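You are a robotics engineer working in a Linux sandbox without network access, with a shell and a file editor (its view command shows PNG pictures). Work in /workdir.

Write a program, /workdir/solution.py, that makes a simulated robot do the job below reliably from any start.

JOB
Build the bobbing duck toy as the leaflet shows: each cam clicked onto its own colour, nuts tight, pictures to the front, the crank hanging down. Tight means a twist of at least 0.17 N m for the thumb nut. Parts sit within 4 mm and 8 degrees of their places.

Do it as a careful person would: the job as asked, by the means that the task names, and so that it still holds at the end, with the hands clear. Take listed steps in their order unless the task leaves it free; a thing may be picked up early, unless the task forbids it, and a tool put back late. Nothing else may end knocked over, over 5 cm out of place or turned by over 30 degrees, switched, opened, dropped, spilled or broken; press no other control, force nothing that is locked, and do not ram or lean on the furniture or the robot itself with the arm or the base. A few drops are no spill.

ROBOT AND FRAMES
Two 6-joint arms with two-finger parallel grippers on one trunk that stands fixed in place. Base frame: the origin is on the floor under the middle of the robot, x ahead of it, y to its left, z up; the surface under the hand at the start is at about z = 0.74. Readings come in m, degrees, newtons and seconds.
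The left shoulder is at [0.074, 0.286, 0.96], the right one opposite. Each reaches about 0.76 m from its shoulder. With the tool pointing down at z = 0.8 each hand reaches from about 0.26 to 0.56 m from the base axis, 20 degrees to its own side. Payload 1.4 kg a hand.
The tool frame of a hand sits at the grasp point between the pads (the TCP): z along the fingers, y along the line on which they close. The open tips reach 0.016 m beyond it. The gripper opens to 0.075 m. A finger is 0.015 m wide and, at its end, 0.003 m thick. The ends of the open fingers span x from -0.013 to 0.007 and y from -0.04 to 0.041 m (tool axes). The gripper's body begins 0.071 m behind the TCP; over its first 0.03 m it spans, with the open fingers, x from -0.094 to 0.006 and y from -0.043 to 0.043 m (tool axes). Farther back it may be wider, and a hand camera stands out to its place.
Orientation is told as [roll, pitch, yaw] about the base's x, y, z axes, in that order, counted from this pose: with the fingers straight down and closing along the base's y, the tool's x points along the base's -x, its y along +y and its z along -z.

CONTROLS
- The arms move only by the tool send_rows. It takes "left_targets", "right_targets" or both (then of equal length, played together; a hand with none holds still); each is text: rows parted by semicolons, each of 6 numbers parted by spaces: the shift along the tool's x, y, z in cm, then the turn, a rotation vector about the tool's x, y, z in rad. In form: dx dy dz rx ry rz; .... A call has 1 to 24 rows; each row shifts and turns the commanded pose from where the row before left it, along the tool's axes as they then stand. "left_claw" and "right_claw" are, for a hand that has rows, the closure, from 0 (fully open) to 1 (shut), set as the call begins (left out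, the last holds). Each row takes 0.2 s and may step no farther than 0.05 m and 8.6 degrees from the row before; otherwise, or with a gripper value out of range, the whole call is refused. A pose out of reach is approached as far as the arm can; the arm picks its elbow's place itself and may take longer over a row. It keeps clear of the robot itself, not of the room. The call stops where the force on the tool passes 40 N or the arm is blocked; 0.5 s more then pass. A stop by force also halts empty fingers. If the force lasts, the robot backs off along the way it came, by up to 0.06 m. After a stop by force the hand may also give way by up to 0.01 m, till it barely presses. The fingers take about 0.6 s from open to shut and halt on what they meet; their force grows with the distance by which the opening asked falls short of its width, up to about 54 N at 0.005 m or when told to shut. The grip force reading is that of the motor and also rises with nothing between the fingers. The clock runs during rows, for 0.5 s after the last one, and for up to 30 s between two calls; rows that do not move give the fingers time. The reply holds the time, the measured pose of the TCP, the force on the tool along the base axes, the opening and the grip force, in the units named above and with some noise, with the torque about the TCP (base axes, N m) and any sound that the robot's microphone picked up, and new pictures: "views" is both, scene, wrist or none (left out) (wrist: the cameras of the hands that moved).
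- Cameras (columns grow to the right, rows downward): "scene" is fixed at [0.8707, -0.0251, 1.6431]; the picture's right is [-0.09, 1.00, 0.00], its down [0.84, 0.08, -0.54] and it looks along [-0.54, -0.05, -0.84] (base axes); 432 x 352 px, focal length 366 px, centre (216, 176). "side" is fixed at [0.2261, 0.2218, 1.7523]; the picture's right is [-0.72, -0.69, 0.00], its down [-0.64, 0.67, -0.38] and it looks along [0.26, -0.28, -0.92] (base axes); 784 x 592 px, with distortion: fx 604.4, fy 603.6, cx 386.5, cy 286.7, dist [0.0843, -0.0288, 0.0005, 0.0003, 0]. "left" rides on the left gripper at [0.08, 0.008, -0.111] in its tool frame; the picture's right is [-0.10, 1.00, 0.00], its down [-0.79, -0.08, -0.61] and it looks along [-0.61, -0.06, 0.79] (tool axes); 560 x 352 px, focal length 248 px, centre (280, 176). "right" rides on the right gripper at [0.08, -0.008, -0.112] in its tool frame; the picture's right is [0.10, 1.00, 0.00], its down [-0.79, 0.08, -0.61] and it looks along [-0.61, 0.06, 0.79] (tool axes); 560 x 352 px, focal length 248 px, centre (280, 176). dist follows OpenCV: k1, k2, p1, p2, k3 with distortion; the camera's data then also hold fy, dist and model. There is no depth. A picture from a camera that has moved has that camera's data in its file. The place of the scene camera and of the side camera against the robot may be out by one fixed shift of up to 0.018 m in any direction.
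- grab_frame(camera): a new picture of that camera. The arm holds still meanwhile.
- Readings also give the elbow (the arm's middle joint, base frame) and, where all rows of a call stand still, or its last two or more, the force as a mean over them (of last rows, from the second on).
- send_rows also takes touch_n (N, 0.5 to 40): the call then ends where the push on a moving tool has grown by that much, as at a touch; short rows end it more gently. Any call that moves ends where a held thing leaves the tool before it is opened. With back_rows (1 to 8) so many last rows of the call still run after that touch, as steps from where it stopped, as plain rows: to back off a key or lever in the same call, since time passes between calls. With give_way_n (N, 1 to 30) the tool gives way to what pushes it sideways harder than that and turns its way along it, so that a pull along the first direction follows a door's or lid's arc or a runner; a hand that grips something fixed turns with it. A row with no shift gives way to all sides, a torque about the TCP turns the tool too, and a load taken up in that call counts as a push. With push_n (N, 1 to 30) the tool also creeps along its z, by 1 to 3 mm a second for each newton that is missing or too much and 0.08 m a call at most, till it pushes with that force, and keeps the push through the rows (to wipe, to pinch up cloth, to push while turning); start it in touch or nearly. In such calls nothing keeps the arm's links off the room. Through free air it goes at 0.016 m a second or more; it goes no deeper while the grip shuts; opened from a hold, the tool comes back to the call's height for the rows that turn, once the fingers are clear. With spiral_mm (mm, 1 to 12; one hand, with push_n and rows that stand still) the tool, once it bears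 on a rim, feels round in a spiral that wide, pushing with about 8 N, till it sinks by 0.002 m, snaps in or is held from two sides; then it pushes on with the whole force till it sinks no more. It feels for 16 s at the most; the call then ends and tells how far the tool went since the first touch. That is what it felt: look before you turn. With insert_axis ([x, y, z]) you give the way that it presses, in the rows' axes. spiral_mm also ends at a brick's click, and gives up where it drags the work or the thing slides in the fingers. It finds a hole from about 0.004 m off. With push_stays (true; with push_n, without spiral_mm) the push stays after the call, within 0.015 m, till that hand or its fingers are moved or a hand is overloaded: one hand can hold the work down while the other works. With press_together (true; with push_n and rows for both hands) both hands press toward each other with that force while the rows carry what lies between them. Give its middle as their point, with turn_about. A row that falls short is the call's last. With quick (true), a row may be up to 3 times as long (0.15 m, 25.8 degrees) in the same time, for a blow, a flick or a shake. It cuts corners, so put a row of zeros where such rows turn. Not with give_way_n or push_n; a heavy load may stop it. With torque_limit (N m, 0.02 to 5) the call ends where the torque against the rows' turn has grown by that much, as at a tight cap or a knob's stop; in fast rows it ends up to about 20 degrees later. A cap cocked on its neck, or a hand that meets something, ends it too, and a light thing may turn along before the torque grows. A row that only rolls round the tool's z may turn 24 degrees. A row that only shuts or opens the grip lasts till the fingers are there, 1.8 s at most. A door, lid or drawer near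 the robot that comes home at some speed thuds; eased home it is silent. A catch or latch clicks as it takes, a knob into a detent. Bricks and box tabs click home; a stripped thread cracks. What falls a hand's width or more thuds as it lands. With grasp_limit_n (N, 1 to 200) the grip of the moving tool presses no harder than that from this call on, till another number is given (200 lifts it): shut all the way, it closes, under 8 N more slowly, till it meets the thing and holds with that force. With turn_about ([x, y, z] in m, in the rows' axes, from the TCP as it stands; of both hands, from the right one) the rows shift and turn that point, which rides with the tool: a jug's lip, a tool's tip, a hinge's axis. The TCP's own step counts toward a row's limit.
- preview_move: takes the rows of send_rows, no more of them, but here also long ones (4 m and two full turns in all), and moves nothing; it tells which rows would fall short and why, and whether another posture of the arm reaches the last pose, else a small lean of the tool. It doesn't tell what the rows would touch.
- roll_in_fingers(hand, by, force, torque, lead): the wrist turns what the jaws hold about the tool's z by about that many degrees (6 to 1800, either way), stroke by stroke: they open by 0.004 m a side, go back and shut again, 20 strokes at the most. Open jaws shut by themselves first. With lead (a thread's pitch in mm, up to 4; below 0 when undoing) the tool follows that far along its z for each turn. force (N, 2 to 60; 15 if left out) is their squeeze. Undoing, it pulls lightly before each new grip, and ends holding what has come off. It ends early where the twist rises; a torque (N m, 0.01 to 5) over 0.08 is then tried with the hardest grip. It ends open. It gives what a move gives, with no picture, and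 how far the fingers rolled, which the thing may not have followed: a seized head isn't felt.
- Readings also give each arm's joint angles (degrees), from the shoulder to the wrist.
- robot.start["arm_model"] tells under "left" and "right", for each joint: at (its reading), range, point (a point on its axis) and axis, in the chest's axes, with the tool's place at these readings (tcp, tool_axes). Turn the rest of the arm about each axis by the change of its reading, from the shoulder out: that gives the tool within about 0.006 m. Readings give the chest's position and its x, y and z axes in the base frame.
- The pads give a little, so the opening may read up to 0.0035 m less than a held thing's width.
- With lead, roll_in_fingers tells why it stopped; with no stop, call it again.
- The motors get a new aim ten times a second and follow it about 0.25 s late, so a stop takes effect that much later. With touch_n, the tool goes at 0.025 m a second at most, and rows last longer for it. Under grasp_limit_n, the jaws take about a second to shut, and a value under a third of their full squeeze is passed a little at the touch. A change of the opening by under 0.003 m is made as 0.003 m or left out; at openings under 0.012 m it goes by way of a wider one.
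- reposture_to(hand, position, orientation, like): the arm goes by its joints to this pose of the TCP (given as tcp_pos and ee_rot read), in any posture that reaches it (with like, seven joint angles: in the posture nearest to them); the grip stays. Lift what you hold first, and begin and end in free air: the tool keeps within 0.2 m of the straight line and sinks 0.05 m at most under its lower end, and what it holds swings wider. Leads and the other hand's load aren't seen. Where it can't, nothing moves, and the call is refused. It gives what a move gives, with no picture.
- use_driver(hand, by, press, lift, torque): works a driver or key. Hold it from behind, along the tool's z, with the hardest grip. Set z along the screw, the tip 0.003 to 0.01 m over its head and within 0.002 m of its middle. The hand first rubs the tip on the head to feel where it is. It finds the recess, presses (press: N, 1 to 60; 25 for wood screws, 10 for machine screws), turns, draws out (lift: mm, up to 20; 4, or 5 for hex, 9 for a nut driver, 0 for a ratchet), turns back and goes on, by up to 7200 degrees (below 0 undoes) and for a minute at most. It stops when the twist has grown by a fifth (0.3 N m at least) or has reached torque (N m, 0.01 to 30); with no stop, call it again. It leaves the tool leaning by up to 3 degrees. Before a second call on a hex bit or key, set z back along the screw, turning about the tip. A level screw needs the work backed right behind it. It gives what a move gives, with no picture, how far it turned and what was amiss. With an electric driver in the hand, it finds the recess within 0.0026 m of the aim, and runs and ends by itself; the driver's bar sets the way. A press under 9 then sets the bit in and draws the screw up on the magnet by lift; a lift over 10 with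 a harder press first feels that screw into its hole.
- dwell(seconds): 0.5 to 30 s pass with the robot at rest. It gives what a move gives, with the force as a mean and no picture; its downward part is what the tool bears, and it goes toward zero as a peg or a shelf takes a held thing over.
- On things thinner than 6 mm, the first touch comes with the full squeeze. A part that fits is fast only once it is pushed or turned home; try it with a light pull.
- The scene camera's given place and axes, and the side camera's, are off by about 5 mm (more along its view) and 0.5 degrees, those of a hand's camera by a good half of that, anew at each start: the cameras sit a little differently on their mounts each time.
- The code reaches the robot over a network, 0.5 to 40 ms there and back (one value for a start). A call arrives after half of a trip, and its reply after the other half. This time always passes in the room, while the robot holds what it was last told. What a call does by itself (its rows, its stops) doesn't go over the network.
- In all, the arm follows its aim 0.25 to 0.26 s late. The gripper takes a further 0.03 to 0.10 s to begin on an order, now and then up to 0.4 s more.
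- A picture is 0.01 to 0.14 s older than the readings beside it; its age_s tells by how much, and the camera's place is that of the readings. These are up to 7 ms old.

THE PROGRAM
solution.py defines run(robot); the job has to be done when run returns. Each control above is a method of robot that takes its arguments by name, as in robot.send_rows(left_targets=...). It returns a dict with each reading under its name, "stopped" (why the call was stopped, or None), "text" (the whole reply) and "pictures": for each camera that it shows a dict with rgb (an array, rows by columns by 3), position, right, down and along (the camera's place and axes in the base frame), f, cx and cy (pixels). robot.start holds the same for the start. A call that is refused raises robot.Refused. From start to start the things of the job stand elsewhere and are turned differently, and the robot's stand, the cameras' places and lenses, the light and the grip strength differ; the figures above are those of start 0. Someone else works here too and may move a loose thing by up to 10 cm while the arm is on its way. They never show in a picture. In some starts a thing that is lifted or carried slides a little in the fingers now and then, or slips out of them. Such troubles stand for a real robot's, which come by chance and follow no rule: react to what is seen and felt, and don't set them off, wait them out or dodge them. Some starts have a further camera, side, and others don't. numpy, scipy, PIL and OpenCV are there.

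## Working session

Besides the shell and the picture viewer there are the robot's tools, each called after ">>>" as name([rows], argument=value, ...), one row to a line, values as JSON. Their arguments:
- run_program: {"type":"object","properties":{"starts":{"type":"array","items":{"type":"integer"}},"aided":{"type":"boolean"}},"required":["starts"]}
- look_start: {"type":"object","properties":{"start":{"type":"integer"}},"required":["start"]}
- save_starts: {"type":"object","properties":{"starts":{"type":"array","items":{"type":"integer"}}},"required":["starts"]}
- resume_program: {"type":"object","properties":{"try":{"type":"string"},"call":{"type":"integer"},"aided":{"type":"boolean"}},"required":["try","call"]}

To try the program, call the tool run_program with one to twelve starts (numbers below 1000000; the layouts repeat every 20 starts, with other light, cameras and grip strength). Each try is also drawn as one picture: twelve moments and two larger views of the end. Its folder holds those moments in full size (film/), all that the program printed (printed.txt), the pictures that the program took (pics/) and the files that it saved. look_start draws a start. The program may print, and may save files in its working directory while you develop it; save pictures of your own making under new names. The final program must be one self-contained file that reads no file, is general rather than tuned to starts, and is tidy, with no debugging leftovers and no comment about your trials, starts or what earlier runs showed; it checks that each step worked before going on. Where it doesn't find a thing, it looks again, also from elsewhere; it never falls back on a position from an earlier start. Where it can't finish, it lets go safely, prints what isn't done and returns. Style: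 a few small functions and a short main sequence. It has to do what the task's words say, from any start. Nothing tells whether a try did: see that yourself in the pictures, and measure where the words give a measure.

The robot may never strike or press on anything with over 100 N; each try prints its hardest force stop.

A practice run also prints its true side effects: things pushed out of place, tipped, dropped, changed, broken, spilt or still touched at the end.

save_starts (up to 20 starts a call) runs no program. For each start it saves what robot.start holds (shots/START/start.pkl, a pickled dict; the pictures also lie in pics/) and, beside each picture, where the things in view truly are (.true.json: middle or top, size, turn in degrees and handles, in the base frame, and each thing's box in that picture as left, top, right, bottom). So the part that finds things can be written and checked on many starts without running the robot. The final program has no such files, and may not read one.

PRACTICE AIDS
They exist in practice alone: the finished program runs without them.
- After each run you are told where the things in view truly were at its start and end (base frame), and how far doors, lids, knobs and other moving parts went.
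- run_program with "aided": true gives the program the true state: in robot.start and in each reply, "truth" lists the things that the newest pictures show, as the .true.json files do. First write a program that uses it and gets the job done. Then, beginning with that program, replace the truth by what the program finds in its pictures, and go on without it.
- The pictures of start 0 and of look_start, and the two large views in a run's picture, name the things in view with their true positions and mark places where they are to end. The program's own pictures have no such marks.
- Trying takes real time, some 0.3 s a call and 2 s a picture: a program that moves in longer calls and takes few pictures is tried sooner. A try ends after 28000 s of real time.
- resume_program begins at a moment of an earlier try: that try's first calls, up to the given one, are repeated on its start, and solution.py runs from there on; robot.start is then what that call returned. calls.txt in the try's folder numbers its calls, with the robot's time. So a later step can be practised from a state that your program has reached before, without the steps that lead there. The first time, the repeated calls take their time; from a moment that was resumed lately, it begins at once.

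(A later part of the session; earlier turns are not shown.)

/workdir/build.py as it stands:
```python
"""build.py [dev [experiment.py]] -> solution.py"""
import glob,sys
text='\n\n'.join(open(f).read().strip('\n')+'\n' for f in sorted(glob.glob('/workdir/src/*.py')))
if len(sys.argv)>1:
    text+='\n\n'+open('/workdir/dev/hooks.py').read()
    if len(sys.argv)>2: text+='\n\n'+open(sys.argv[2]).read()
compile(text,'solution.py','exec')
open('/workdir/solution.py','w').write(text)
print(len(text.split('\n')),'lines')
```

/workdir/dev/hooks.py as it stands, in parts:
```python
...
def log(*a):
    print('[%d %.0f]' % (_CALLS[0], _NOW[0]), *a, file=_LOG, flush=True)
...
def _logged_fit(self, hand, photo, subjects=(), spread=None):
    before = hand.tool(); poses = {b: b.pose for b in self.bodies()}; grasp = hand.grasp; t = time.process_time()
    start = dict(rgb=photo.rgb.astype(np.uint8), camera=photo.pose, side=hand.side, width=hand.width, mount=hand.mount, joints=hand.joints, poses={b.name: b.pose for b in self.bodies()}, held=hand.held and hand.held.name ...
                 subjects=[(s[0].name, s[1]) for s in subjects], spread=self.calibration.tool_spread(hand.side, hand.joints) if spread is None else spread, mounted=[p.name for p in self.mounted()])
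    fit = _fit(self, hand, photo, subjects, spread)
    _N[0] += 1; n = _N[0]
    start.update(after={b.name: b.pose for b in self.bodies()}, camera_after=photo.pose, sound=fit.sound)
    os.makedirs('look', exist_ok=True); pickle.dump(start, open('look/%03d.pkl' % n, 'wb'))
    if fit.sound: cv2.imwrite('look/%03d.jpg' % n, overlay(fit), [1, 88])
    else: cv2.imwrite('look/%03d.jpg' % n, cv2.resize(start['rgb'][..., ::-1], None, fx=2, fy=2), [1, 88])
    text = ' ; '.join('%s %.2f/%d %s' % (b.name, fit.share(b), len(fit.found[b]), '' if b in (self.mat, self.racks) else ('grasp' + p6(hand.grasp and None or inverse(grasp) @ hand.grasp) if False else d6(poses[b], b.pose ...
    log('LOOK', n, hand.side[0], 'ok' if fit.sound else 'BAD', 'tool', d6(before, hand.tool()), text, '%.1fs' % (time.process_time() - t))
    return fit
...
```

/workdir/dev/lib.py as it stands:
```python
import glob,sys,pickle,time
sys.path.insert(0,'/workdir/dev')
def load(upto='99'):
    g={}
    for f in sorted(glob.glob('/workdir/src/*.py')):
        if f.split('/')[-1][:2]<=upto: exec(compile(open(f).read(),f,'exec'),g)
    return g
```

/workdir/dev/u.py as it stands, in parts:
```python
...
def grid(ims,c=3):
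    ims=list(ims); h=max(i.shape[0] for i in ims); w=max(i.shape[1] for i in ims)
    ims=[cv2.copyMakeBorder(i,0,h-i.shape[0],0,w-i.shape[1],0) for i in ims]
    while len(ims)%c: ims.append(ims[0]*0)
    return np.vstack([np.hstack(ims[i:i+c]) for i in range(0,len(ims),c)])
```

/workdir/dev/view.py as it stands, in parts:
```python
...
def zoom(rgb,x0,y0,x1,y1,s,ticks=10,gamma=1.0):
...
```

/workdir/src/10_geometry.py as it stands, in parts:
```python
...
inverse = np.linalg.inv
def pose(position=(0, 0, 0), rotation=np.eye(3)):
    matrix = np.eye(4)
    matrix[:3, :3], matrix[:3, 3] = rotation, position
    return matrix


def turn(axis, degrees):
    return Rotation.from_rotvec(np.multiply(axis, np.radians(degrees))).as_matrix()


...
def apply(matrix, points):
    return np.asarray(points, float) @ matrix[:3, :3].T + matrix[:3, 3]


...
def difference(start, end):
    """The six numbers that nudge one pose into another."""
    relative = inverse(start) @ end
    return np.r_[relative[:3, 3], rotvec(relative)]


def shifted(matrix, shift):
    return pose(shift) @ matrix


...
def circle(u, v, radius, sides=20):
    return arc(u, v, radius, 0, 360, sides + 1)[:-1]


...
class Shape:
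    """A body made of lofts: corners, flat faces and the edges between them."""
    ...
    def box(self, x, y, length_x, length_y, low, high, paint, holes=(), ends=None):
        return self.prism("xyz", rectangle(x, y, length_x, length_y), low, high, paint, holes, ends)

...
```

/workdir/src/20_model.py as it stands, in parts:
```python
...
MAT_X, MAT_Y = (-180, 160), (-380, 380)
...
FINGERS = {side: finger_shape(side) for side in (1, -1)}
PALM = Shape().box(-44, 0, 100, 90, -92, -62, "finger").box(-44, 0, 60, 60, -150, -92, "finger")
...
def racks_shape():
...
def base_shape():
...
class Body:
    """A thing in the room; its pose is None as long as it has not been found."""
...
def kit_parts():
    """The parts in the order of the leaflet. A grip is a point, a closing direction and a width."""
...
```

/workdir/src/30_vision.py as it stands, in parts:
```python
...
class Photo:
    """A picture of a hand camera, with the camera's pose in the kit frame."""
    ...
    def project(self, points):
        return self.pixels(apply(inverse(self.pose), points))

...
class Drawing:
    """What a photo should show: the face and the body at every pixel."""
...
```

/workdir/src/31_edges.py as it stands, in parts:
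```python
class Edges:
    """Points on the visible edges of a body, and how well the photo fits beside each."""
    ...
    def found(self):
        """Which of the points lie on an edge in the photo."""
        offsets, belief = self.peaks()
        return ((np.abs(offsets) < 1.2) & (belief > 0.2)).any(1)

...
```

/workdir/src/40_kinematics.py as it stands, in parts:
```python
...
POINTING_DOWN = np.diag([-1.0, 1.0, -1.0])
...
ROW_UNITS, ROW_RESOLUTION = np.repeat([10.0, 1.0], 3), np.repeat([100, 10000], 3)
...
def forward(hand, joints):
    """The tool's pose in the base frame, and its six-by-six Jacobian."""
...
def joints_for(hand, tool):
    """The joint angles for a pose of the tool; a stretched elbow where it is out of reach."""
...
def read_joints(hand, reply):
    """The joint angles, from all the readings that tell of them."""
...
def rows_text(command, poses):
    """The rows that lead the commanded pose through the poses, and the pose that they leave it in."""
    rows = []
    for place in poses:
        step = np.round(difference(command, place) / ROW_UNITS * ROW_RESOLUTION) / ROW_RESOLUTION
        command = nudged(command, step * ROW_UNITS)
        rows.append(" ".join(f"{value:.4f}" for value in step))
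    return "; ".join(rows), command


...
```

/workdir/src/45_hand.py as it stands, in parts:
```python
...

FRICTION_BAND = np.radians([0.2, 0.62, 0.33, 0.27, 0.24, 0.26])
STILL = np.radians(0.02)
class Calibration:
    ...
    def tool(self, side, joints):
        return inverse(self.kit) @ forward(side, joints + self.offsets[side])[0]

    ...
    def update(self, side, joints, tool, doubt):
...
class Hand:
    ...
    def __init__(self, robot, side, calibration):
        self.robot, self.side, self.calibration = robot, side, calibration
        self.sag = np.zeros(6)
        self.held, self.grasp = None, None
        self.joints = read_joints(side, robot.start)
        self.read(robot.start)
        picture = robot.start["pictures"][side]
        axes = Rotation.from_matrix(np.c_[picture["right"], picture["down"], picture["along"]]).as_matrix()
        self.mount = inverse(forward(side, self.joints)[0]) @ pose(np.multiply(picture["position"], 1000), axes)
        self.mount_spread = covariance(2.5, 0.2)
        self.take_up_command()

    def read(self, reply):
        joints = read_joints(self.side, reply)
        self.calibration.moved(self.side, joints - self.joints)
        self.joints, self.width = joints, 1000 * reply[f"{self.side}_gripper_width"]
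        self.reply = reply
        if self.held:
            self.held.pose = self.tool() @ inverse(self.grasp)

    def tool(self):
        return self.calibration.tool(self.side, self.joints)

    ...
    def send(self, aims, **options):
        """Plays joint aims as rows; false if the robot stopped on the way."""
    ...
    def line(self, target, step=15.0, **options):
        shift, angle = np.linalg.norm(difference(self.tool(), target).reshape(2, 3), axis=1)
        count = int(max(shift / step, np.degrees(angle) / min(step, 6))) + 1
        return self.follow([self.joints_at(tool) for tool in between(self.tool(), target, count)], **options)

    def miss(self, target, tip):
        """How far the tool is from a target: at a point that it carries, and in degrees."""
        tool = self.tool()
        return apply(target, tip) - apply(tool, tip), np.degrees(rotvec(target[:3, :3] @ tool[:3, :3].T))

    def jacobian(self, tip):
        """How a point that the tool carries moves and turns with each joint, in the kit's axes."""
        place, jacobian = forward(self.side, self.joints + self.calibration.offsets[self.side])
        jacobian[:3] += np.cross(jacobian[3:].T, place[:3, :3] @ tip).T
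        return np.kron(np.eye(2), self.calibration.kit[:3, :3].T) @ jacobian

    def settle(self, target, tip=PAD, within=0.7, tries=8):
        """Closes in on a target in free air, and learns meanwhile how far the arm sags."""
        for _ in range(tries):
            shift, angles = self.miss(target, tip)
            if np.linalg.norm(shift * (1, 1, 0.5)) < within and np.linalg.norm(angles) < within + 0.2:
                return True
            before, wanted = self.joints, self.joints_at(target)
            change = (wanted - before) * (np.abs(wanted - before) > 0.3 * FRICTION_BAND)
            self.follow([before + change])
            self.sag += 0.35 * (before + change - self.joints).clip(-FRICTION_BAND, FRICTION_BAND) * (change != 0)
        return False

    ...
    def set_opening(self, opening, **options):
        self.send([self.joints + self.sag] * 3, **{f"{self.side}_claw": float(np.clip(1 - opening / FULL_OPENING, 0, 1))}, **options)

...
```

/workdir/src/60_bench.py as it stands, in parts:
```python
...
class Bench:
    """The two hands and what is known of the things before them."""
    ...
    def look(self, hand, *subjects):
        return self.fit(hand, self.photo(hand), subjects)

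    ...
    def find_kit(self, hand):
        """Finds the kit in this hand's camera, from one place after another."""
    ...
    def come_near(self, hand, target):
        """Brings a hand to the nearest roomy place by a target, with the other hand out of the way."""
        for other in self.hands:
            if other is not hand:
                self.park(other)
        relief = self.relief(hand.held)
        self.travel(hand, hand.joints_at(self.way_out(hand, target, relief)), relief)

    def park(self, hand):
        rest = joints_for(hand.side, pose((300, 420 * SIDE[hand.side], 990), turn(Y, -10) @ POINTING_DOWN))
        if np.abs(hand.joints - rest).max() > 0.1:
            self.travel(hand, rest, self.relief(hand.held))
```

>>> run_program(starts=[0])

```text
start 0: the program ran to its end; ended at 174 s after 173 calls; force stops 0; side effects: cheek is still touched; picture: runs/015_start0/film.png
truly, at the start (base frame, m): side cheek middle [0.534, 0.26, 0.792], turned -90.0 degrees; side cheek middle [0.534, 0.16, 0.792], turned -90.0 degrees; crankshaft middle [0.529, -0.061, 0.778], turned -90.0 degrees; pond deck middle [0.274, -0.06, 0.757], turned -90.0 degrees; push rod middle [0.534, -0.27, 0.789], turned -90.0 degrees; rod duck middle [0.374, -0.259, 0.765], turned -90.0 degrees; push rod middle [0.534, -0.33, 0.789], turned -90.0 degrees; rod duck middle [0.368, -0.314, 0.765], turned 160.0 degrees; push rod middle [0.534, -0.39, 0.789], turned -90.0 degrees; rod duck middle [0.374, -0.403, 0.765], turned -90.0 degrees; teal wave crest middle [0.399, 0.23, 0.767], turned -90.0 degrees; blue wave crest middle [0.464, 0.23, 0.772], turned -90.0 degrees; bulrush middle [0.329, 0.275, 0.793], turned -90.0 degrees; bulrush middle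 [0.329, 0.145, 0.793], turned -90.0 degrees; card frog middle [0.329, 0.21, 0.774], turned -90.0 degrees; red cam middle [0.459, -0.395, 0.765], turned -90.0 degrees
truly, at the end (base frame, m): side cheek middle [0.411, 0.043, 0.816], turned -180.0 degrees; side cheek middle [0.534, 0.16, 0.792], turned -90.0 degrees; crankshaft middle [0.529, -0.061, 0.778], turned -90.0 degrees; pond deck middle [0.274, -0.06, 0.757], turned -90.0 degrees; push rod middle [0.534, -0.27, 0.789], turned -90.0 degrees; rod duck middle [0.374, -0.259, 0.765], turned -90.0 degrees; push rod middle [0.534, -0.33, 0.789], turned -90.0 degrees; rod duck middle [0.368, -0.314, 0.765], turned 160.0 degrees; push rod middle [0.534, -0.39, 0.789], turned -90.0 degrees; rod duck middle [0.374, -0.403, 0.765], turned -90.0 degrees; teal wave crest middle [0.399, 0.23, 0.767], turned -90.0 degrees; blue wave crest middle [0.464, 0.23, 0.772], turned -90.0 degrees; bulrush middle [0.329, 0.275, 0.793], turned -90.0 degrees; bulrush middle [0.329, 0.145, 0.793], turned -90.0 degrees; card frog middle [0.329, 0.21, 0.774], turned -90.0 degrees; red cam middle [0.459, -0.395, 0.765], turned -90.0 degrees
```

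```bash
cd /workdir && cut -c1-230 runs/015*/log.txt | sed 's/ mat .* base/ base/'
```

```text
[5 9] LOOK 1 l ok tool (-2.1 -2.3 1.1 | -0.5 -1.1 1.6) base 0.98/368 (-0.1 0.1 0.0 | -0.0 -0.0 -0.0) 0.3s
[5 9] plan left (0.0 3.1 66.5 | 116.4 116.4 -20.5) 58 (-0.1 100.1 18.0 | -0.0 -0.0 -0.0) 0.36720906
[8 16] LOOK 2 l ok tool (-1.3 3.0 -0.9 | 0.0 -0.1 0.1) base 0.00/0 (0.0 0.0 0.0 | -0.0 0.0 0.0) ; left cheek 0.85/168 (-0.1 -0.1 0.1 | 0.2 -0.0 0.1) 0.3s
[10 18] LOOK 3 l ok tool (-0.1 2.1 0.1 | -0.0 -0.1 0.2) base 0.00/0 (0.0 0.0 0.0 | 0.0 0.0 0.0) ; left cheek 0.85/175 (-0.1 -0.1 0.2 | -0.0 -0.1 -0.1) 0.2s
[11 20] at grasp [ 0.52 -0.78 -1.36] [-0.    0.27 -0.05]
[13 21] settled [-0.07 -0.14 -0.02] [-0.02 -0.03 -0.02]
[14 23] width 57.1 32.3
[15 24] LOOK 4 l ok tool (-0.1 -0.2 -0.3 | -0.0 0.0 -0.0) base 0.00/0 (0.0 0.0 0.0 | 0.0 0.0 0.0) ; left cheek 0.90/171 (-0.1 0.1 0.1 | -0.1 -0.1 -0.1) 0.2s
[16 26] lifted width 57.1
[17 26] LOOK 5 l ok tool (-0.2 0.1 -0.3 | 0.0 0.0 0.0) base 0.00/0 (0.0 0.0 0.0 | 0.0 0.0 0.0) ; left cheek 0.91/192 (0.2 -0.0 -1.4 | -0.2 -1.4 0.2) 0.2s
[17 26] CHECKPOINT held call 17
[19 32] LOOK 6 l ok tool (0.2 1.5 -1.4 | 0.5 -0.1 -0.1) base 0.96/242 (-0.1 -0.0 0.0 | -0.0 0.0 -0.0) ; left cheek 0.90/189 (0.3 2.2 -2.2 | 1.6 -0.1 -0.3) 0.3s
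[20 34] hover [ 0.33  0.87 15.87] [ 0.27 -0.02  0.04]
[28 40] False [-0.82  0.52 14.67] [0.14 0.18 0.04]
[29 40] LOOK 7 l ok tool (0.2 0.2 0.5 | -0.0 -0.0 0.0) base 0.97/255 (0.0 0.0 0.0 | 0.0 0.0 0.0) ; left cheek 0.87/191 (0.3 0.3 0.1 | 0.5 -0.1 0.0) 0.3s
[29 40] [-0.78  0.63 14.61] [ 0.67  0.11 -0.01]
[29 40] CHECKPOINT hover call 29
[37 47] TRY (0, 0) False [-0.75  0.1  14.24] [0.07 0.08 0.05]
[38 48]   down 6 [-0.96  0.12 11.43] [0.05 0.12 0.05]
[39 49]   down 12 [-0.34  0.4   4.25] [0.07 0.08 0.08]
[41 51] LOOK 8 l ok tool (-0.5 -0.3 -0.4 | 0.1 0.0 -0.1) base 0.97/263 (-0.0 0.0 0.0 | 0.0 0.0 0.0) ; left cheek 0.78/191 (-0.5 -0.3 -0.2 | 0.0 -0.0 -0.1) 0.3s
[49 58] TRY (0, 0) False [-1.97 -0.33 14.87] [ 0.08  0.23 -0.03]
[50 59]   down 6 [-1.58 -0.51 10.05] [ 0.08  0.14 -0.07]
[51 60]   down 12 [-1.11  0.36  4.1 ] [0.17 0.09 0.03]
[53 62] LOOK 9 l ok tool (-0.8 -0.9 -0.1 | 0.0 0.0 -0.2) base 0.98/252 (-0.0 0.0 0.0 | -0.0 0.0 -0.0) ; left cheek 0.87/190 (-0.8 -0.9 -0.1 | 0.1 0.0 -0.2) 0.2s
[61 69] TRY (0, 0) False [ 0.41  1.25 15.79] [ 0.11 -0.05  0.11]
[62 70]   down 6 [ 0.98  0.44 11.98] [-0.01 -0.13  0.07]
[63 71]   down 12 [ 0.89  0.13 11.68] [-0.04 -0.15  0.05]
[65 73] LOOK 10 l ok tool (0.9 1.4 0.1 | 0.1 -0.0 0.2) base 0.96/247 (-0.0 -0.0 0.0 | 0.0 0.0 0.0) ; left cheek 0.86/191 (1.0 1.5 0.0 | 0.1 -0.1 0.2) 0.3s
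[71 78] TRY (0, 1) True [-0.12  0.78 14.5 ] [ 0.12 -0.01  0.04]
[72 79]   down 6 [-0.14  0.54  9.29] [0.05 0.05 0.04]
[73 80]   down 12 [-0.09  0.88  2.71] [0.07 0.06 0.1 ]
[75 83] LOOK 11 l ok tool (0.1 0.1 -0.1 | -0.0 0.0 0.0) base 0.97/261 (0.0 0.0 0.0 | 0.0 0.0 0.0) ; left cheek 0.78/192 (0.1 0.1 0.0 | -0.1 0.1 0.0) 0.2s
[83 89] TRY (0, -1) False [ 1.33 -1.47 16.7 ] [-0.16 -0.23 -0.08]
[84 90]   down 6 [ 1.99 -2.   12.32] [-0.36 -0.54 -0.12]
[85 91]   down 12 [ 2.19 -1.95 11.81] [-0.42 -0.52 -0.05]
[87 93] LOOK 12 l ok tool (-0.6 -0.9 -0.1 | -0.1 0.0 -0.2) base 0.97/272 (-0.0 -0.0 0.0 | 0.0 -0.0 -0.0) ; left cheek 0.74/193 (-0.7 -0.9 0.0 | -0.2 0.1 -0.2) 0.2s
[95 100] TRY (1, 0) False [-0.31  0.63 14.24] [0.15 0.25 0.16]
[96 101]   down 6 [-1.12  0.07  8.24] [0.11 0.25 0.05]
[97 102]   down 12 [-0.92  0.55  1.52] [0.17 0.31 0.12]
[99 104] LOOK 13 l ok tool (0.1 0.1 0.2 | 0.0 -0.0 0.0) base 0.97/251 (-0.1 0.0 0.0 | -0.0 0.0 -0.0) ; left cheek 0.85/192 (0.2 0.0 0.4 | -0.3 -0.0 -0.0) 0.2s
[107 110] TRY (-1, 0) False [-1.32 -0.95 14.19] [-0.06 -0.05 -0.1 ]
[108 112]   down 6 [-1.3  -0.17  7.11] [-0.1  -0.15 -0.05]
[109 113]   down 12 [-1.06 -0.19  1.99] [-0.18 -0.25 -0.02]
[111 115] LOOK 14 l ok tool (-0.3 -0.4 0.1 | -0.0 0.0 -0.0) base 0.96/252 (-0.0 0.0 0.0 | 0.0 0.0 0.0) ; left cheek 0.85/192 (-0.3 -0.4 0.1 | -0.0 0.0 -0.0) 0.2s
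[119 121] TRY (0, 2) False [-1.3   1.96 14.11] [0.11 0.24 0.32]
[120 123]   down 6 [0.13 0.2  9.67] [-0.23 -0.14  0.26]
[121 124]   down 12 [-0.37 -0.17  3.27] [-0.33 -0.15  0.19]
[123 126] LOOK 15 l ok tool (0.2 0.4 -0.1 | -0.0 0.1 0.1) base 0.97/252 (-0.0 0.0 0.0 | 0.0 -0.0 0.0) ; left cheek 0.84/190 (0.2 0.3 -0.1 | -0.0 0.0 0.1) 0.2s
[131 132] TRY (0, -2) False [ 0.81 -2.62 15.76] [-0.06 -0.18 -0.02]
[132 134]   down 6 [ 0.81 -0.25 10.66] [0.35 0.03 0.13]
[133 135]   down 12 [0.34 0.08 3.84] [0.45 0.11 0.11]
[135 137] LOOK 16 l ok tool (-0.5 -0.7 -0.3 | 0.0 0.0 -0.1) base 0.97/257 (0.0 0.0 0.0 | -0.0 0.0 -0.0) ; left cheek 0.91/189 (-0.5 -0.7 -0.1 | -0.2 -0.0 -0.1) 0.3s
[143 143] TRY (2, 0) False [ 2.01 -0.63 14.78] [-0.   -0.01 -0.14]
[144 145]   down 6 [ 3.33 -1.14 11.85] [-0.1  -0.19 -0.09]
[145 146]   down 12 [ 3.44 -1.18 11.52] [-0.1  -0.19 -0.04]
[147 148] LOOK 17 l ok tool (1.3 1.5 0.4 | 0.0 -0.1 0.2) base 0.98/253 (0.0 -0.0 0.0 | 0.0 -0.0 0.0) ; left cheek 0.86/189 (1.4 1.5 0.4 | -0.1 -0.0 0.3) 0.3s
[150 150] TRY (-2, 0) True [-2.3   0.07 14.89] [-0.02 -0.03  0.04]
[151 152]   down 6 [-1.2  -0.51 11.01] [-0.07 -0.09  0.06]
[152 153]   down 12 [-0.78  0.21  6.29] [ 0.04 -0.23  0.12]
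[154 155] LOOK 18 l ok tool (-1.1 -1.1 -0.3 | -0.0 0.1 -0.2) base 0.96/272 (0.0 -0.0 0.0 | -0.0 -0.0 -0.0) ; left cheek 0.81/187 (-1.2 -1.2 -0.3 | -0.0 0.0 -0.2) 0.2s
[162 161] TRY (0, 4) False [ 0.67  2.56 15.11] [-0.17 -0.13  0.13]
[163 163]   down 6 [ 2.99  0.96 11.8 ] [-0.44 -0.55  0.15]
[164 164]   down 12 [ 2.91  0.74 11.59] [-0.46 -0.58  0.14]
[165 165]   down (0, 0, -20) [ 3.26  0.52 11.41] [-0.53 -0.64  0.16] [2.8, -1.3, 8.7]
[166 166]   down (0, 0, -30) [ 3.34 -0.97 11.03] [-0.9  -0.78  0.39] [0.9, -0.7, 11.2]
[167 167]   down (8, 0, -30) [ 4.64 -0.25 10.89] [-0.88 -0.27  0.63] [-5.0, 1.0, 9.3]
[168 168]   down (-8, 0, -30) [ 2.8  -3.24 10.43] [-1.66 -1.84  0.58] [0.8, 1.0, 11.2]
[169 169]   down (0, 8, -30) [ 5.03 -0.53 10.43] [-2.02 -1.69  0.32] [-4.6, 1.4, 7.7]
[170 170]   down (0, -8, -30) [ 3.86 -5.73 10.78] [-1.2  -1.06  0.8 ] [-4.8, 3.5, 9.6]
[171 172]   down (0, 0, -40) [ 5.49 -6.9   9.66] [-2.05 -1.46  0.8 ] [-1.7, -0.2, 14.2]
[173 174] LOOK 19 l ok tool (1.0 0.9 0.6 | -0.1 -0.1 0.2) base 0.97/266 (0.2 -0.1 0.0 | 0.0 -0.0 -0.1) ; left cheek 0.63/186 (1.5 0.9 1.2 | 0.0 -0.4 0.2) 0.3s
[173 174] END real 178 cpu 8
```

```bash
cd /workdir && cat > dev/lk.py <<'E'
"""lk.py RUN N [x0 y0 x1 y1 scale] : zoom of a look with the fitted model's edge points"""
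from lib import *; from view import *; import glob
G=load(); globals().update(G)
np.set_printoptions(precision=2,suppress=True,linewidth=200)
def rd(run,n): return pickle.load(open(glob.glob('/workdir/runs/%03d_*/look/%03d.pkl'%(run,n))[0],'rb'))
def world(d,key='after'):
    B={p.name:p for p in kit_parts()}
    B['mat']=Body('mat',Shape().box(np.mean(MAT_X),0,np.ptp(MAT_X),np.ptp(MAT_Y),-3,0,'mat')); B['racks']=Body('racks',racks_shape()); B['base']=Body('base',base_shape())
    for k,b in B.items(): b.pose=d[key].get(k)
    B={k:b for k,b in B.items() if b.pose is not None}
    ph=Photo(dict(rgb=d['rgb'],f=d.get('f',248.),cx=280,cy=176),d['camera_after' if key=='after' else 'camera']); tool=ph.pose@inverse(d['mount'])
    B['palm']=Body('palm',PALM,tool)
    for s,sh in FINGERS.items(): B['finger %d'%s]=Body('finger %d'%s,sh,tool@pose(s*d['width']/2*Y))
    return ph,B
def show(ph,B,box,s,names=None,gamma=1,dots=True):
    im=zoom(ph.rgb,*box,s,0,gamma)
    if dots:
        D=Drawing(ph,list(B.values()))
        for k,b in B.items():
            if names and k not in names or k in('mat','palm'): continue
            e=Edges(D,b,3,2.5)
            if len(e.points):
                for p,ok in zip(e.pixels,e.found()): cv2.circle(im,tuple(int(v) for v in np.round(((p+.5-box[:2])*s-.5)*8)),8,(255,0,255) if ok else (0,0,255),-1,cv2.LINE_AA,3)
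    return im
def box_of(ph,body,pad=12):
    p=ph.project(apply(body.pose,body.shape.corners)); lo=np.maximum(p.min(0)-pad,0); hi=np.minimum(p.max(0)+pad,(560,352)); return tuple(int(v) for v in (*lo,*hi))
if __name__=='__main__':
    ims=[]
    for a in sys.argv[2].split(','):
        d=rd(int(sys.argv[1]),int(a)); ph,B=world(d)
        if len(sys.argv)>5: box=tuple(map(int,sys.argv[3:7])); s=float(sys.argv[7])
        else: box=box_of(ph,B[sys.argv[3] if len(sys.argv)>3 else d['subjects'][0][0]],16); s=min(500/(box[2]-box[0]),500/(box[3]-box[1]))
        ims+=[show(ph,B,box,s)] if ',' in sys.argv[2] else [show(ph,B,box,s,dots=False),show(ph,B,box,s)]
    cv2.imwrite('/workdir/tmp/a.png',grid(ims,min(len(ims),3)))
E
sed -i "s/start = dict(rgb=/start = dict(f=photo.focal, call=_CALLS[0], kit=self.calibration.kit, rgb=/" dev/hooks.py
python3 - <<'E'
import json,glob
for f in sorted(glob.glob('/workdir/runs/015*/pics/000_[lr]*.json')): print(json.load(open(f)))
E
cd dev && python3 lk.py 15 6 && cat > ../tmp/t.py <<'E'
import sys; sys.path.insert(0,'/workdir/dev')
from lk import *
R=pickle.load(open('/workdir/runs/015_start0/sends.pkl','rb')); ck=pickle.load(open('/workdir/runs/015_start0/ck/29.pkl','rb')); K=ck['cal']['kit']
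for n in range(6,20):
    d=rd(15,n); tool=d['camera_after']@inverse(d['mount']); off=joints_for('left',K@tool)-d['joints']
    i=int(np.argmin([np.abs(r['joints']-d['joints']).max() for r in R])); 
    while len(R[i]['aims'])==1 and R[i]['options'].get('views'): i-=1
    r=R[i]; print(n,np.degrees(off),'aim-q',np.degrees(r['aims'][-1]-r['joints']),'moved',np.degrees(r['joints']-r['before']))
E
python3 ../tmp/t.py
```

```text
{'position': [0.1901, 0.0498, 1.0814], 'right': [0.1009, 0.9949, 0.0027], 'down': [0.7821, -0.081, 0.6178], 'along': [0.6149, -0.0602, -0.7863], 'f': 248.2, 'cx': 280.0, 'cy': 176.0, 'age_s': 0.025}
{'position': [0.2029, -0.185, 1.1052], 'right': [-0.0973, 0.9952, 0.0073], 'down': [0.7878, 0.0725, 0.6117], 'along': [0.6083, 0.0653, -0.791], 'f': 248.2, 'cx': 280.0, 'cy': 176.0, 'age_s': 0.019}
6 [ 1.37 -0.15  0.34 -1.29  0.46 -0.58] aim-q [ 0.12 -0.59 -0.07  0.19 -0.3  -0.37] moved [-29.25  -5.52   4.92   9.72 -16.76 -58.8 ]
7 [ 1.41 -0.18  0.28 -1.22  0.46 -0.6 ] aim-q [-0.04  0.01 -0.06  0.02 -0.17  0.  ] moved [ 0.   -0.01 -0.01  0.03  0.07 -0.  ]
8 [ 1.33 -0.14  0.29 -1.2   0.49 -0.63] aim-q [-0.01 -0.74 -0.51  0.44 -0.13 -0.12] moved [ 0.01 -1.02 -1.37  2.22  0.02 -0.03]
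9 [ 1.17 -0.13  0.29 -1.18  0.48 -0.64] aim-q [ 0.06 -1.06 -0.45  0.21 -0.24 -0.14] moved [ 0.26 -0.64 -1.53  2.49 -0.2  -0.32]
10 [ 1.38 -0.15  0.3  -1.17  0.54 -0.62] aim-q [-0.17 -0.92 -0.5   0.19 -0.25 -0.11] moved [-0.09 -0.1  -0.73  1.28 -0.17  0.07]
11 [ 1.4  -0.14  0.3  -1.19  0.53 -0.59] aim-q [-0.01 -0.71 -0.48  0.08 -0.11  0.02] moved [-0.06 -1.03 -1.8   2.96 -0.02 -0.04]
12 [ 1.29 -0.13  0.3  -1.19  0.46 -0.62] aim-q [ 0.12 -0.73 -0.72  0.49  0.02 -0.06] moved [-0.08 -0.14 -0.91  1.68  0.18  0.19]
13 [ 1.3  -0.15  0.29 -1.19  0.49 -0.63] aim-q [-0.08 -0.84 -0.55  0.29  0.05 -0.17] moved [ 0.1  -1.18 -1.05  2.35 -0.09 -0.17]
14 [ 1.23 -0.16  0.29 -1.19  0.49 -0.6 ] aim-q [ 0.1  -0.76 -0.81  0.79 -0.03 -0.19] moved [ 0.21 -0.52 -1.95  3.11  0.01 -0.14]
15 [ 1.32 -0.15  0.29 -1.19  0.42 -0.59] aim-q [ 0.03 -0.66 -1.18  0.91  0.34 -0.21] moved [-0.03 -0.71 -1.54  2.65  0.04 -0.38]
16 [ 1.2  -0.11  0.3  -1.21  0.43 -0.62] aim-q [ 0.18 -1.05 -0.36  0.17 -0.39 -0.41] moved [ 0.19 -1.09 -0.74  1.94 -0.06 -0.05]
17 [ 1.43 -0.16  0.29 -1.2   0.5  -0.62] aim-q [-0.2  -1.26  0.42  0.23  0.1   0.39] moved [-0.13 -0.35 -0.01  0.76 -0.03  0.05]
18 [ 1.25 -0.14  0.32 -1.19  0.44 -0.65] aim-q [ 0.13 -0.9  -0.49  0.28 -0.28 -0.36] moved [ 0.18 -0.18 -2.08  2.54 -0.11 -0.09]
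19 [ 1.43 -0.21  0.29 -1.2   0.43 -0.59] aim-q [-0.08  0.57 -0.49  0.36  0.32 -0.42] moved [-0.19  0.32 -3.11  5.09  0.61 -0.97]
```

View /workdir/tmp/a.png

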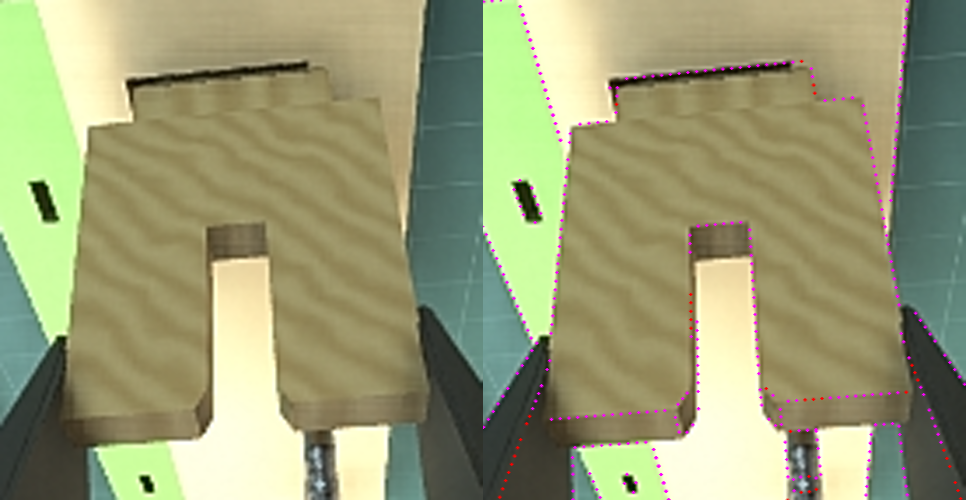

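```bash
cd /workdir && cat > tmp/t.py <<'E'
import sys; sys.path.insert(0,'dev')
from lib import *
globals().update(load())
np.set_printoptions(precision=2,suppress=True,linewidth=200)
R=pickle.load(open('runs/015_start0/sends.pkl','rb'))
E=[];T=[]
for r in R:
    if r['side']!='left' or not r['ok'] or r['call']<20: continue
    P,J=forward('left',r['joints']); J[:3]/=1000
    E.append(r['aims'][-1]-r['joints']); T.append(J.T@np.r_[r['force'],r['torque']])
    if r['call']>162: print(r['call'],np.degrees(E[-1]),T[-1],r['force'],r['torque'])
E=np.array(E);T=np.array(T)
for j in range(6):
    k,c=np.polyfit(E[:,j],T[:,j],1); print(j,'K %.1f c %.2f res %.2f range %.2f'%(k,c,np.std(T[:,j]-k*E[:,j]-c),np.degrees(E[:,j].std())))
E
python3 tmp/t.py
```

```text
163 [ 0.07  0.6   0.29 -0.11 -0.03 -0.28] [ 0.29 -1.09 -0.73 -0.09  0.14 -0.01] [0.5, 0.4, 2.6] [0.06, -0.03, 0.02]
164 [ 0.09  1.08  0.88 -1.16 -0.02 -0.3 ] [-0.18 -2.84 -2.49 -0.78 -0.09 -0.09] [2.1, -2.0, 6.2] [0.09, 0.01, -0.01]
165 [ 0.03  1.36  1.62 -2.34 -0.   -0.07] [ 0.22 -3.87 -3.18 -0.86  0.07 -0.15] [2.8, -1.3, 8.7] [0.13, 0.01, -0.04]
166 [ 0.06  2.45  2.12 -3.51  0.17 -0.38] [-0.01 -4.71 -3.23 -0.47 -0.02 -0.03] [0.9, -0.7, 11.2] [0.16, -0.02, 0.01]
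167 [ 0.32  3.19  0.8  -3.21  0.34 -0.95] [-0.89 -3.19 -0.74  1.08 -0.39  0.28] [-5.0, 1.0, 9.3] [0.15, 0.07, 0.03]
168 [-0.27  2.37  1.98 -2.03  0.22 -0.25] [ 0.55 -4.61 -2.97 -0.32  0.15 -0.06] [0.8, 1.0, 11.2] [0.1, -0.02, -0.01]
169 [ 0.53  2.85  1.12 -1.39  0.51 -0.9 ] [-0.62 -2.65 -0.5   0.9  -0.3   0.24] [-4.6, 1.4, 7.7] [0.05, -0.02, 0.05]
170 [-0.37  3.16  0.76 -2.47  0.24 -0.37] [-0.02 -3.25 -0.5   1.28 -0.04  0.21] [-4.8, 3.5, 9.6] [0.12, 0.02, 0.0]
171 [ 0.23  3.66  2.01 -3.19  0.59 -1.11] [-0.51 -5.72 -3.27 -0.03 -0.32  0.07] [-1.7, -0.2, 14.2] [0.12, 0.01, 0.0]
172 [-0.08  0.57 -0.49  0.36  0.32 -0.42] [-0.09  0.55  1.39  1.   -0.06  0.14] [-3.4, 2.3, -0.3] [-0.04, 0.02, -0.02]
173 [-0.09  0.57 -0.49  0.37  0.32 -0.41] [0.31 0.23 0.85 0.66 0.09 0.11] [-1.9, 2.2, 0.1] [-0.04, 0.0, 0.03]
0 K -23.3 c 0.00 res 0.24 range 0.15
1 K -63.6 c -0.07 res 0.64 range 0.81
2 K -68.3 c -0.04 res 0.78 range 0.53
3 K -1.2 c 0.03 res 0.57 range 0.69
4 K -9.7 c -0.00 res 0.10 range 0.19
5 K -5.7 c -0.00 res 0.09 range 0.24
```

```bash
cd /workdir && python3 - <<'E'
s=open('src/45_hand.py').read()
s=s.replace("FRICTION_BAND = np.radians([0.2, 0.62, 0.33, 0.27, 0.24, 0.26])","FRICTION_BAND = np.radians([0.3, 0.62, 0.36, 0.24, 0.26, 0.24])\nBACKLASH = np.radians([0.1, 0, 0, 0, 0.03, 0])\nSTIFFNESS = 1000 * np.array([80, 80, 80, 10, 10, 10])")
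s=s.replace("        self.sag = np.zeros(6)\n","        self.sag, self.slack = np.zeros(6), np.zeros(6)\n")
s=s.replace('''        joints = read_joints(self.side, reply)
        self.calibration''','''        motors = read_joints(self.side, reply)
        self.slack = np.clip(self.joints - motors, -BACKLASH, BACKLASH)
        joints = motors + self.slack
        self.calibration''')
s=s.replace("self.sag, self.slack = np.zeros(6), np.zeros(6)","self.sag = np.zeros(6)").replace("        self.slack = np.clip(self.joints - motors, -BACKLASH, BACKLASH)\n        joints = motors + self.slack\n","        joints = np.clip(self.joints, motors - BACKLASH, motors + BACKLASH)\n")
s=s.replace("    def settle(",'''    def strain(self, force, tip):
        """How far the aim has to lie beyond the joints for a point to push with a force."""
        return self.jacobian(tip)[:3].T @ force / STIFFNESS

    def settle(''')
open('src/45_hand.py','w').write(s)
E
cat > exp/e5.py <<'E'
def experiment(robot):
    b=Bench(robot); L,R=b.hands; h=R
    b.park(L); b.find_kit(h); h.set_opening(0); tip=np.array([1,0,16.]); rng=np.random.default_rng(0); D=[]
    for rot in (turn(Y,-30),turn(X,-15)@turn(Y,-10)):
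        T=pose((-100,-165,0),rot@POINTING_DOWN)@pose(-tip)
        b.come_near(h,shifted(T,15*Z)); b.look(h); h.line(shifted(T,-2*Z),4); q=h.joints
        for F in [(0,0,-3),(0,0,-6),(0,0,-12),(0,0,-18)]+[(*rng.uniform(-3,3,2),-rng.uniform(8,16)) for _ in range(10)]+[(0,0,-2)]:
            aim=q+h.strain(np.array(F,float),tip); mid=(aim+h.aim)/2
            h.send([mid+FRICTION_BAND*1.5,aim-FRICTION_BAND*1.5,aim+FRICTION_BAND,aim-FRICTION_BAND*.7,aim,aim,aim,aim])
            D.append((h.aim-h.joints,h.jacobian(tip),h.reply['right_mean force'],h.reply['right_wrist_torque']))
            log(np.array(F),h.reply['right_mean force'],h.reply['right_wrist_torque'],*h.miss(T,tip))
        h.line(shifted(T,20*Z))
    pickle.dump(D,open('rec.pkl','wb'))
E
python3 build.py dev exp/e5.py
```

```text
1271 lines
```

>>> run_program(starts=[0])

```text
start 0: the program ran to its end; ended at 19 s after 10 calls; force stops 0; side effects: none; picture: runs/016_start0/film.png
truly, at the start (base frame, m): side cheek middle [0.534, 0.26, 0.792], turned -90.0 degrees; side cheek middle [0.534, 0.16, 0.792], turned -90.0 degrees; crankshaft middle [0.529, -0.061, 0.778], turned -90.0 degrees; pond deck middle [0.274, -0.06, 0.757], turned -90.0 degrees; push rod middle [0.534, -0.27, 0.789], turned -90.0 degrees; rod duck middle [0.374, -0.259, 0.765], turned -90.0 degrees; push rod middle [0.534, -0.33, 0.789], turned -90.0 degrees; rod duck middle [0.368, -0.314, 0.765], turned 160.0 degrees; push rod middle [0.534, -0.39, 0.789], turned -90.0 degrees; rod duck middle [0.374, -0.403, 0.765], turned -90.0 degrees; teal wave crest middle [0.399, 0.23, 0.767], turned -90.0 degrees; blue wave crest middle [0.464, 0.23, 0.772], turned -90.0 degrees; bulrush middle [0.329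, 0.275, 0.793], turned -90.0 degrees; bulrush middle [0.329, 0.145, 0.793], turned -90.0 degrees; card frog middle [0.329, 0.21, 0.774], turned -90.0 degrees; red cam middle [0.459, -0.395, 0.765], turned -90.0 degrees
truly, at the end (base frame, m): side cheek middle [0.534, 0.26, 0.792], turned -90.0 degrees; side cheek middle [0.534, 0.16, 0.792], turned -90.0 degrees; crankshaft middle [0.529, -0.061, 0.778], turned -90.0 degrees; pond deck middle [0.274, -0.06, 0.757], turned -90.0 degrees; push rod middle [0.534, -0.27, 0.789], turned -90.0 degrees; rod duck middle [0.374, -0.259, 0.765], turned -90.0 degrees; push rod middle [0.534, -0.33, 0.789], turned -90.0 degrees; rod duck middle [0.368, -0.314, 0.765], turned 160.0 degrees; push rod middle [0.534, -0.39, 0.789], turned -90.0 degrees; rod duck middle [0.374, -0.403, 0.765], turned -90.0 degrees; teal wave crest middle [0.399, 0.23, 0.767], turned -90.0 degrees; blue wave crest middle [0.464, 0.23, 0.772], turned -90.0 degrees; bulrush middle [0.329, 0.275, 0.793], turned -90.0 degrees; bulrush middle [0.329, 0.145, 0.793], turned -90.0 degrees; card frog middle [0.329, 0.21, 0.774], turned -90.0 degrees; red cam middle [0.459, -0.395, 0.765], turned -90.0 degrees
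Traceback (most recent call last):
  File "solution.py", line 1251, in run
    try: (globals().get('experiment') or _main)(_Robot(robot))
         ~~~~~~~~~~~~~~~~~~~~~~~~~~~~~~~~~~~~~~^^^^^^^^^^^^^^^
  File "solution.py", line 1267, in experiment
    D.append((h.aim-h.joints,h.jacobian(tip),h.reply['right_mean force'],h.reply['right_wrist_torque']))
                                             ~~~~~~~^^^^^^^^^^^^^^^^^^^^
KeyError: 'right_mean force'
```

```bash
cd /workdir && cut -c1-160 runs/016*/log.txt | grep -v LOOK | sed -n '1,7p;15,20p'; cat > tmp/t.py <<'E'
import pickle,numpy as np
np.set_printoptions(precision=2,suppress=True,linewidth=200)
D=pickle.load(open('runs/016_start0/rec.pkl','rb'))
E=np.array([d[0] for d in D]); T=np.array([-d[1][:3].T@d[2]/1000 for d in D])
for j in range(6):
    k,c=np.polyfit(E[:,j],T[:,j],1); k2,c2=np.polyfit(T[:,j],E[:,j],1); print(j,'K %.1f..%.1f c %.2f res %.2f range %.2f'%(k,1/k2,c,np.std(T[:,j]-k*E[:,j]-c),np.degrees(E[:,j].std())))
E
python3 tmp/t.py
```

```text
[10 19] Traceback (most recent call last):
  File "solution.py", line 1251, in run
    try: (globals().get('experiment') or _main)(_Robot(robot))
         ~~~~~~~~~~~~~~~~~~~~~~~~~~~~~~~~~~~~~~^^^^^^^^^^^^^^^
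  File "solution.py", line 1267, in experiment
    D.append((h.aim-h.joints,h.jacobian(tip),h.reply['right_mean force'],h.reply['right_wrist_torque']))
                                             ~~~~~~~^^^^^^^^^^^^^^^^^^^^Traceback (most recent call last):
  File "/workdir/tmp/t.py", line 3, in <module>
    D=pickle.load(open('runs/016_start0/rec.pkl','rb'))
                  ~~~~^^^^^^^^^^^^^^^^^^^^^^^^^^^^^^^^
FileNotFoundError: [Errno 2] No such file or directory: 'runs/016_start0/rec.pkl'
```

```bash
cd /workdir && python3 - <<'E'
s=open('src/40_kinematics.py').read()
s=s.replace('''        step = np.round(difference(command, place) / ROW_UNITS * ROW_RESOLUTION) / ROW_RESOLUTION
''','''        digits = difference(command, place) / ROW_UNITS * ROW_RESOLUTION
        step = np.round(digits) * (np.abs(digits).max() > 1) / ROW_RESOLUTION
''')
open('src/40_kinematics.py','w').write(s)
E
python3 build.py dev exp/e5.py; sed -i 's/016_/017_/' tmp/t.py
```

```text
1272 lines
```

>>> run_program(starts=[0])

```text
start 0: the program ran to its end; ended at 19 s after 10 calls; force stops 0; side effects: none; picture: runs/017_start0/film.png
truly, at the start (base frame, m): side cheek middle [0.534, 0.26, 0.792], turned -90.0 degrees; side cheek middle [0.534, 0.16, 0.792], turned -90.0 degrees; crankshaft middle [0.529, -0.061, 0.778], turned -90.0 degrees; pond deck middle [0.274, -0.06, 0.757], turned -90.0 degrees; push rod middle [0.534, -0.27, 0.789], turned -90.0 degrees; rod duck middle [0.374, -0.259, 0.765], turned -90.0 degrees; push rod middle [0.534, -0.33, 0.789], turned -90.0 degrees; rod duck middle [0.368, -0.314, 0.765], turned 160.0 degrees; push rod middle [0.534, -0.39, 0.789], turned -90.0 degrees; rod duck middle [0.374, -0.403, 0.765],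 turned -90.0 degrees; teal wave crest middle [0.399, 0.23, 0.767], turned -90.0 degrees; blue wave crest middle [0.464, 0.23, 0.772], turned -90.0 degrees; bulrush middle [0.329, 0.275, 0.793], turned -90.0 degrees; bulrush middle [0.329, 0.145, 0.793], turned -90.0 degrees; card frog middle [0.329, 0.21, 0.774], turned -90.0 degrees; red cam middle [0.459, -0.395, 0.765], turned -90.0 degrees
truly, at the end (base frame, m): side cheek middle [0.534, 0.26, 0.792], turned -90.0 degrees; side cheek middle [0.534, 0.16, 0.792], turned -90.0 degrees; crankshaft middle [0.529, -0.061, 0.778], turned -90.0 degrees; pond deck middle [0.274, -0.06, 0.757], turned -90.0 degrees; push rod middle [0.534, -0.27, 0.789], turned -90.0 degrees; rod duck middle [0.374, -0.259, 0.765], turned -90.0 degrees; push rod middle [0.534, -0.33, 0.789], turned -90.0 degrees; rod duck middle [0.368, -0.314, 0.765], turned 160.0 degrees; push rod middle [0.534, -0.39, 0.789], turned -90.0 degrees; rod duck middle [0.374, -0.403, 0.765], turned -90.0 degrees; teal wave crest middle [0.399, 0.23, 0.767], turned -90.0 degrees; blue wave crest middle [0.464, 0.23, 0.772], turned -90.0 degrees; bulrush middle [0.329, 0.275, 0.793], turned -90.0 degrees; bulrush middle [0.329, 0.145, 0.793], turned -90.0 degrees; card frog middle [0.329, 0.21, 0.774], turned -90.0 degrees; red cam middle [0.459, -0.395, 0.765], turned -90.0 degrees
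Traceback (most recent call last):
  File "solution.py", line 1252, in run
    try: (globals().get('experiment') or _main)(_Robot(robot))
         ~~~~~~~~~~~~~~~~~~~~~~~~~~~~~~~~~~~~~~^^^^^^^^^^^^^^^
  File "solution.py", line 1268, in experiment
    D.append((h.aim-h.joints,h.jacobian(tip),h.reply['right_mean force'],h.reply['right_wrist_torque']))
                                             ~~~~~~~^^^^^^^^^^^^^^^^^^^^
KeyError: 'right_mean force'
```

```bash
cd /workdir && cut -c1-160 runs/017*/log.txt | grep -v LOOK | sed -n '1,7p;15,20p'; python3 tmp/t.py
```

```text
[10 19] Traceback (most recent call last):
  File "solution.py", line 1252, in run
    try: (globals().get('experiment') or _main)(_Robot(robot))
         ~~~~~~~~~~~~~~~~~~~~~~~~~~~~~~~~~~~~~~^^^^^^^^^^^^^^^
  File "solution.py", line 1268, in experiment
    D.append((h.aim-h.joints,h.jacobian(tip),h.reply['right_mean force'],h.reply['right_wrist_torque']))
                                             ~~~~~~~^^^^^^^^^^^^^^^^^^^^Traceback (most recent call last):
  File "/workdir/tmp/t.py", line 3, in <module>
    D=pickle.load(open('runs/017_start0/rec.pkl','rb'))
                  ~~~~^^^^^^^^^^^^^^^^^^^^^^^^^^^^^^^^
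FileNotFoundError: [Errno 2] No such file or directory: 'runs/017_start0/rec.pkl'
```

```bash
cd /workdir && python3 - <<'E'
s=open('exp/e5.py').read()
s=s.replace("aim,aim,aim,aim])","aim,aim,aim]);\n            if not D: log([k for k in h.reply if 'force' in k])\n            h.send([aim]*3)")
s=s.replace("h.reply['right_mean force']","h.reply.get('right_mean force',h.reply['right_ft_force'])")
open('exp/e5.py','w').write(s)
E
python3 build.py dev exp/e5.py; sed -i 's/017_/018_/' tmp/t.py
```

```text
1274 lines
```

>>> run_program(starts=[0])

```text
start 0: the program ran to its end; ended at 29 s after 20 calls; force stops 0; side effects: none; picture: runs/018_start0/film.png
truly, at the start (base frame, m): side cheek middle [0.534, 0.26, 0.792], turned -90.0 degrees; side cheek middle [0.534, 0.16, 0.792], turned -90.0 degrees; crankshaft middle [0.529, -0.061, 0.778], turned -90.0 degrees; pond deck middle [0.274, -0.06, 0.757], turned -90.0 degrees; push rod middle [0.534, -0.27, 0.789], turned -90.0 degrees; rod duck middle [0.374, -0.259, 0.765], turned -90.0 degrees; push rod middle [0.534, -0.33, 0.789], turned -90.0 degrees; rod duck middle [0.368, -0.314, 0.765], turned 160.0 degrees; push rod middle [0.534, -0.39, 0.789], turned -90.0 degrees; rod duck middle [0.374, -0.403, 0.765], turned -90.0 degrees; teal wave crest middle [0.399, 0.23, 0.767], turned -90.0 degrees; blue wave crest middle [0.464, 0.23, 0.772], turned -90.0 degrees; bulrush middle [0.329, 0.275, 0.793], turned -90.0 degrees; bulrush middle [0.329, 0.145, 0.793], turned -90.0 degrees; card frog middle [0.329, 0.21, 0.774], turned -90.0 degrees; red cam middle [0.459, -0.395, 0.765], turned -90.0 degrees
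truly, at the end (base frame, m): side cheek middle [0.534, 0.26, 0.792], turned -90.0 degrees; side cheek middle [0.534, 0.16, 0.792], turned -90.0 degrees; crankshaft middle [0.529, -0.061, 0.778], turned -90.0 degrees; pond deck middle [0.274, -0.06, 0.757], turned -90.0 degrees; push rod middle [0.534, -0.27, 0.789], turned -90.0 degrees; rod duck middle [0.374, -0.259, 0.765], turned -90.0 degrees; push rod middle [0.534, -0.33, 0.789], turned -90.0 degrees; rod duck middle [0.368, -0.314, 0.765], turned 160.0 degrees; push rod middle [0.534, -0.39, 0.789], turned -90.0 degrees; rod duck middle [0.374, -0.403, 0.765], turned -90.0 degrees; teal wave crest middle [0.399, 0.23, 0.767], turned -90.0 degrees; blue wave crest middle [0.464, 0.23, 0.772], turned -90.0 degrees; bulrush middle [0.329, 0.275, 0.793], turned -90.0 degrees; bulrush middle [0.329, 0.145, 0.793], turned -90.0 degrees; card frog middle [0.329, 0.21, 0.774], turned -90.0 degrees; red cam middle [0.459, -0.395, 0.765], turned -90.0 degrees
        ~~~~~^^^^^^^^^^^^^^^^^^^^^^^
  File "solution.py", line 832, in send
    self.read(self.robot.send_rows(**{f"{self.side}_targets": rows}, **options))
              ~~~~~~~~~~~~~~~~~~~~^^^^^^^^^^^^^^^^^^^^^^^^^^^^^^^^^^^^^^^^^^^^^
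  File "solution.py", line 1222, in call
    r = f(*a, **k); _CALLS[0] += 1; _NOW[0] = r.get('time', _NOW[0])
           ~~~~~~~~~~~~^^
Refused: row 1 steps farther than a row can; nothing moved
```

```bash
cd /workdir && cut -c1-160 runs/018*/log.txt | grep -v LOOK | sed -n '1,7p;15,21p'; python3 tmp/t.py
```

```text
[10 18] ['left_ft_force', 'left_finger_force', 'right_ft_force', 'right_finger_force']
[11 20] [ 0  0 -3] [-0.09, -0.09, 1.51] [-0.01, 0.08, 0.04] [ -7.16  -9.42 -19.48] [-0.04 -3.11 -0.13]
[13 22] [ 0  0 -6] [-0.13, 0.06, 1.19] [0.02, 0.02, 0.04] [ -7.05  -9.37 -19.46] [-0.04 -3.12 -0.14]
[15 24] [  0   0 -12] [-0.06, 0.2, 1.28] [-0.03, 0.06, 0.01] [ -6.96  -9.34 -19.38] [-0.03 -3.13 -0.13]
[17 25] [  0   0 -18] [-0.07, 0.02, 1.29] [0.01, 0.01, 0.0] [ -6.86  -9.22 -19.28] [-0.01 -3.15 -0.11]
[19 28] [ 0.82 -1.38 -8.33] [-1.24, -0.76, -0.39] [-0.01, -0.02, 0.0] [-38.65 -13.3  -39.24] [-0.61  4.31  0.84]
[19 28] Traceback (most recent call last):
    before = self.joints; ok = _send(self, aims, **options); r = self.reply; s = self.side
                               ~~~~~^^^^^^^^^^^^^^^^^^^^^^^
  File "solution.py", line 832, in send
    self.read(self.robot.send_rows(**{f"{self.side}_targets": rows}, **options))
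              ~~~~~~~~~~~~~~~~~~~~^^^^^^^^^^^^^^^^^^^^^^^^^^^^^^^^^^^^^^^^^^^^^
  File "solution.py", line 1222, in call
    r = f(*a, **k); _CALLS[0] += 1; _NOW[0] = r.get('time', _NOW[0])Traceback (most recent call last):
  File "/workdir/tmp/t.py", line 3, in <module>
    D=pickle.load(open('runs/018_start0/rec.pkl','rb'))
                  ~~~~^^^^^^^^^^^^^^^^^^^^^^^^^^^^^^^^
FileNotFoundError: [Errno 2] No such file or directory: 'runs/018_start0/rec.pkl'
```

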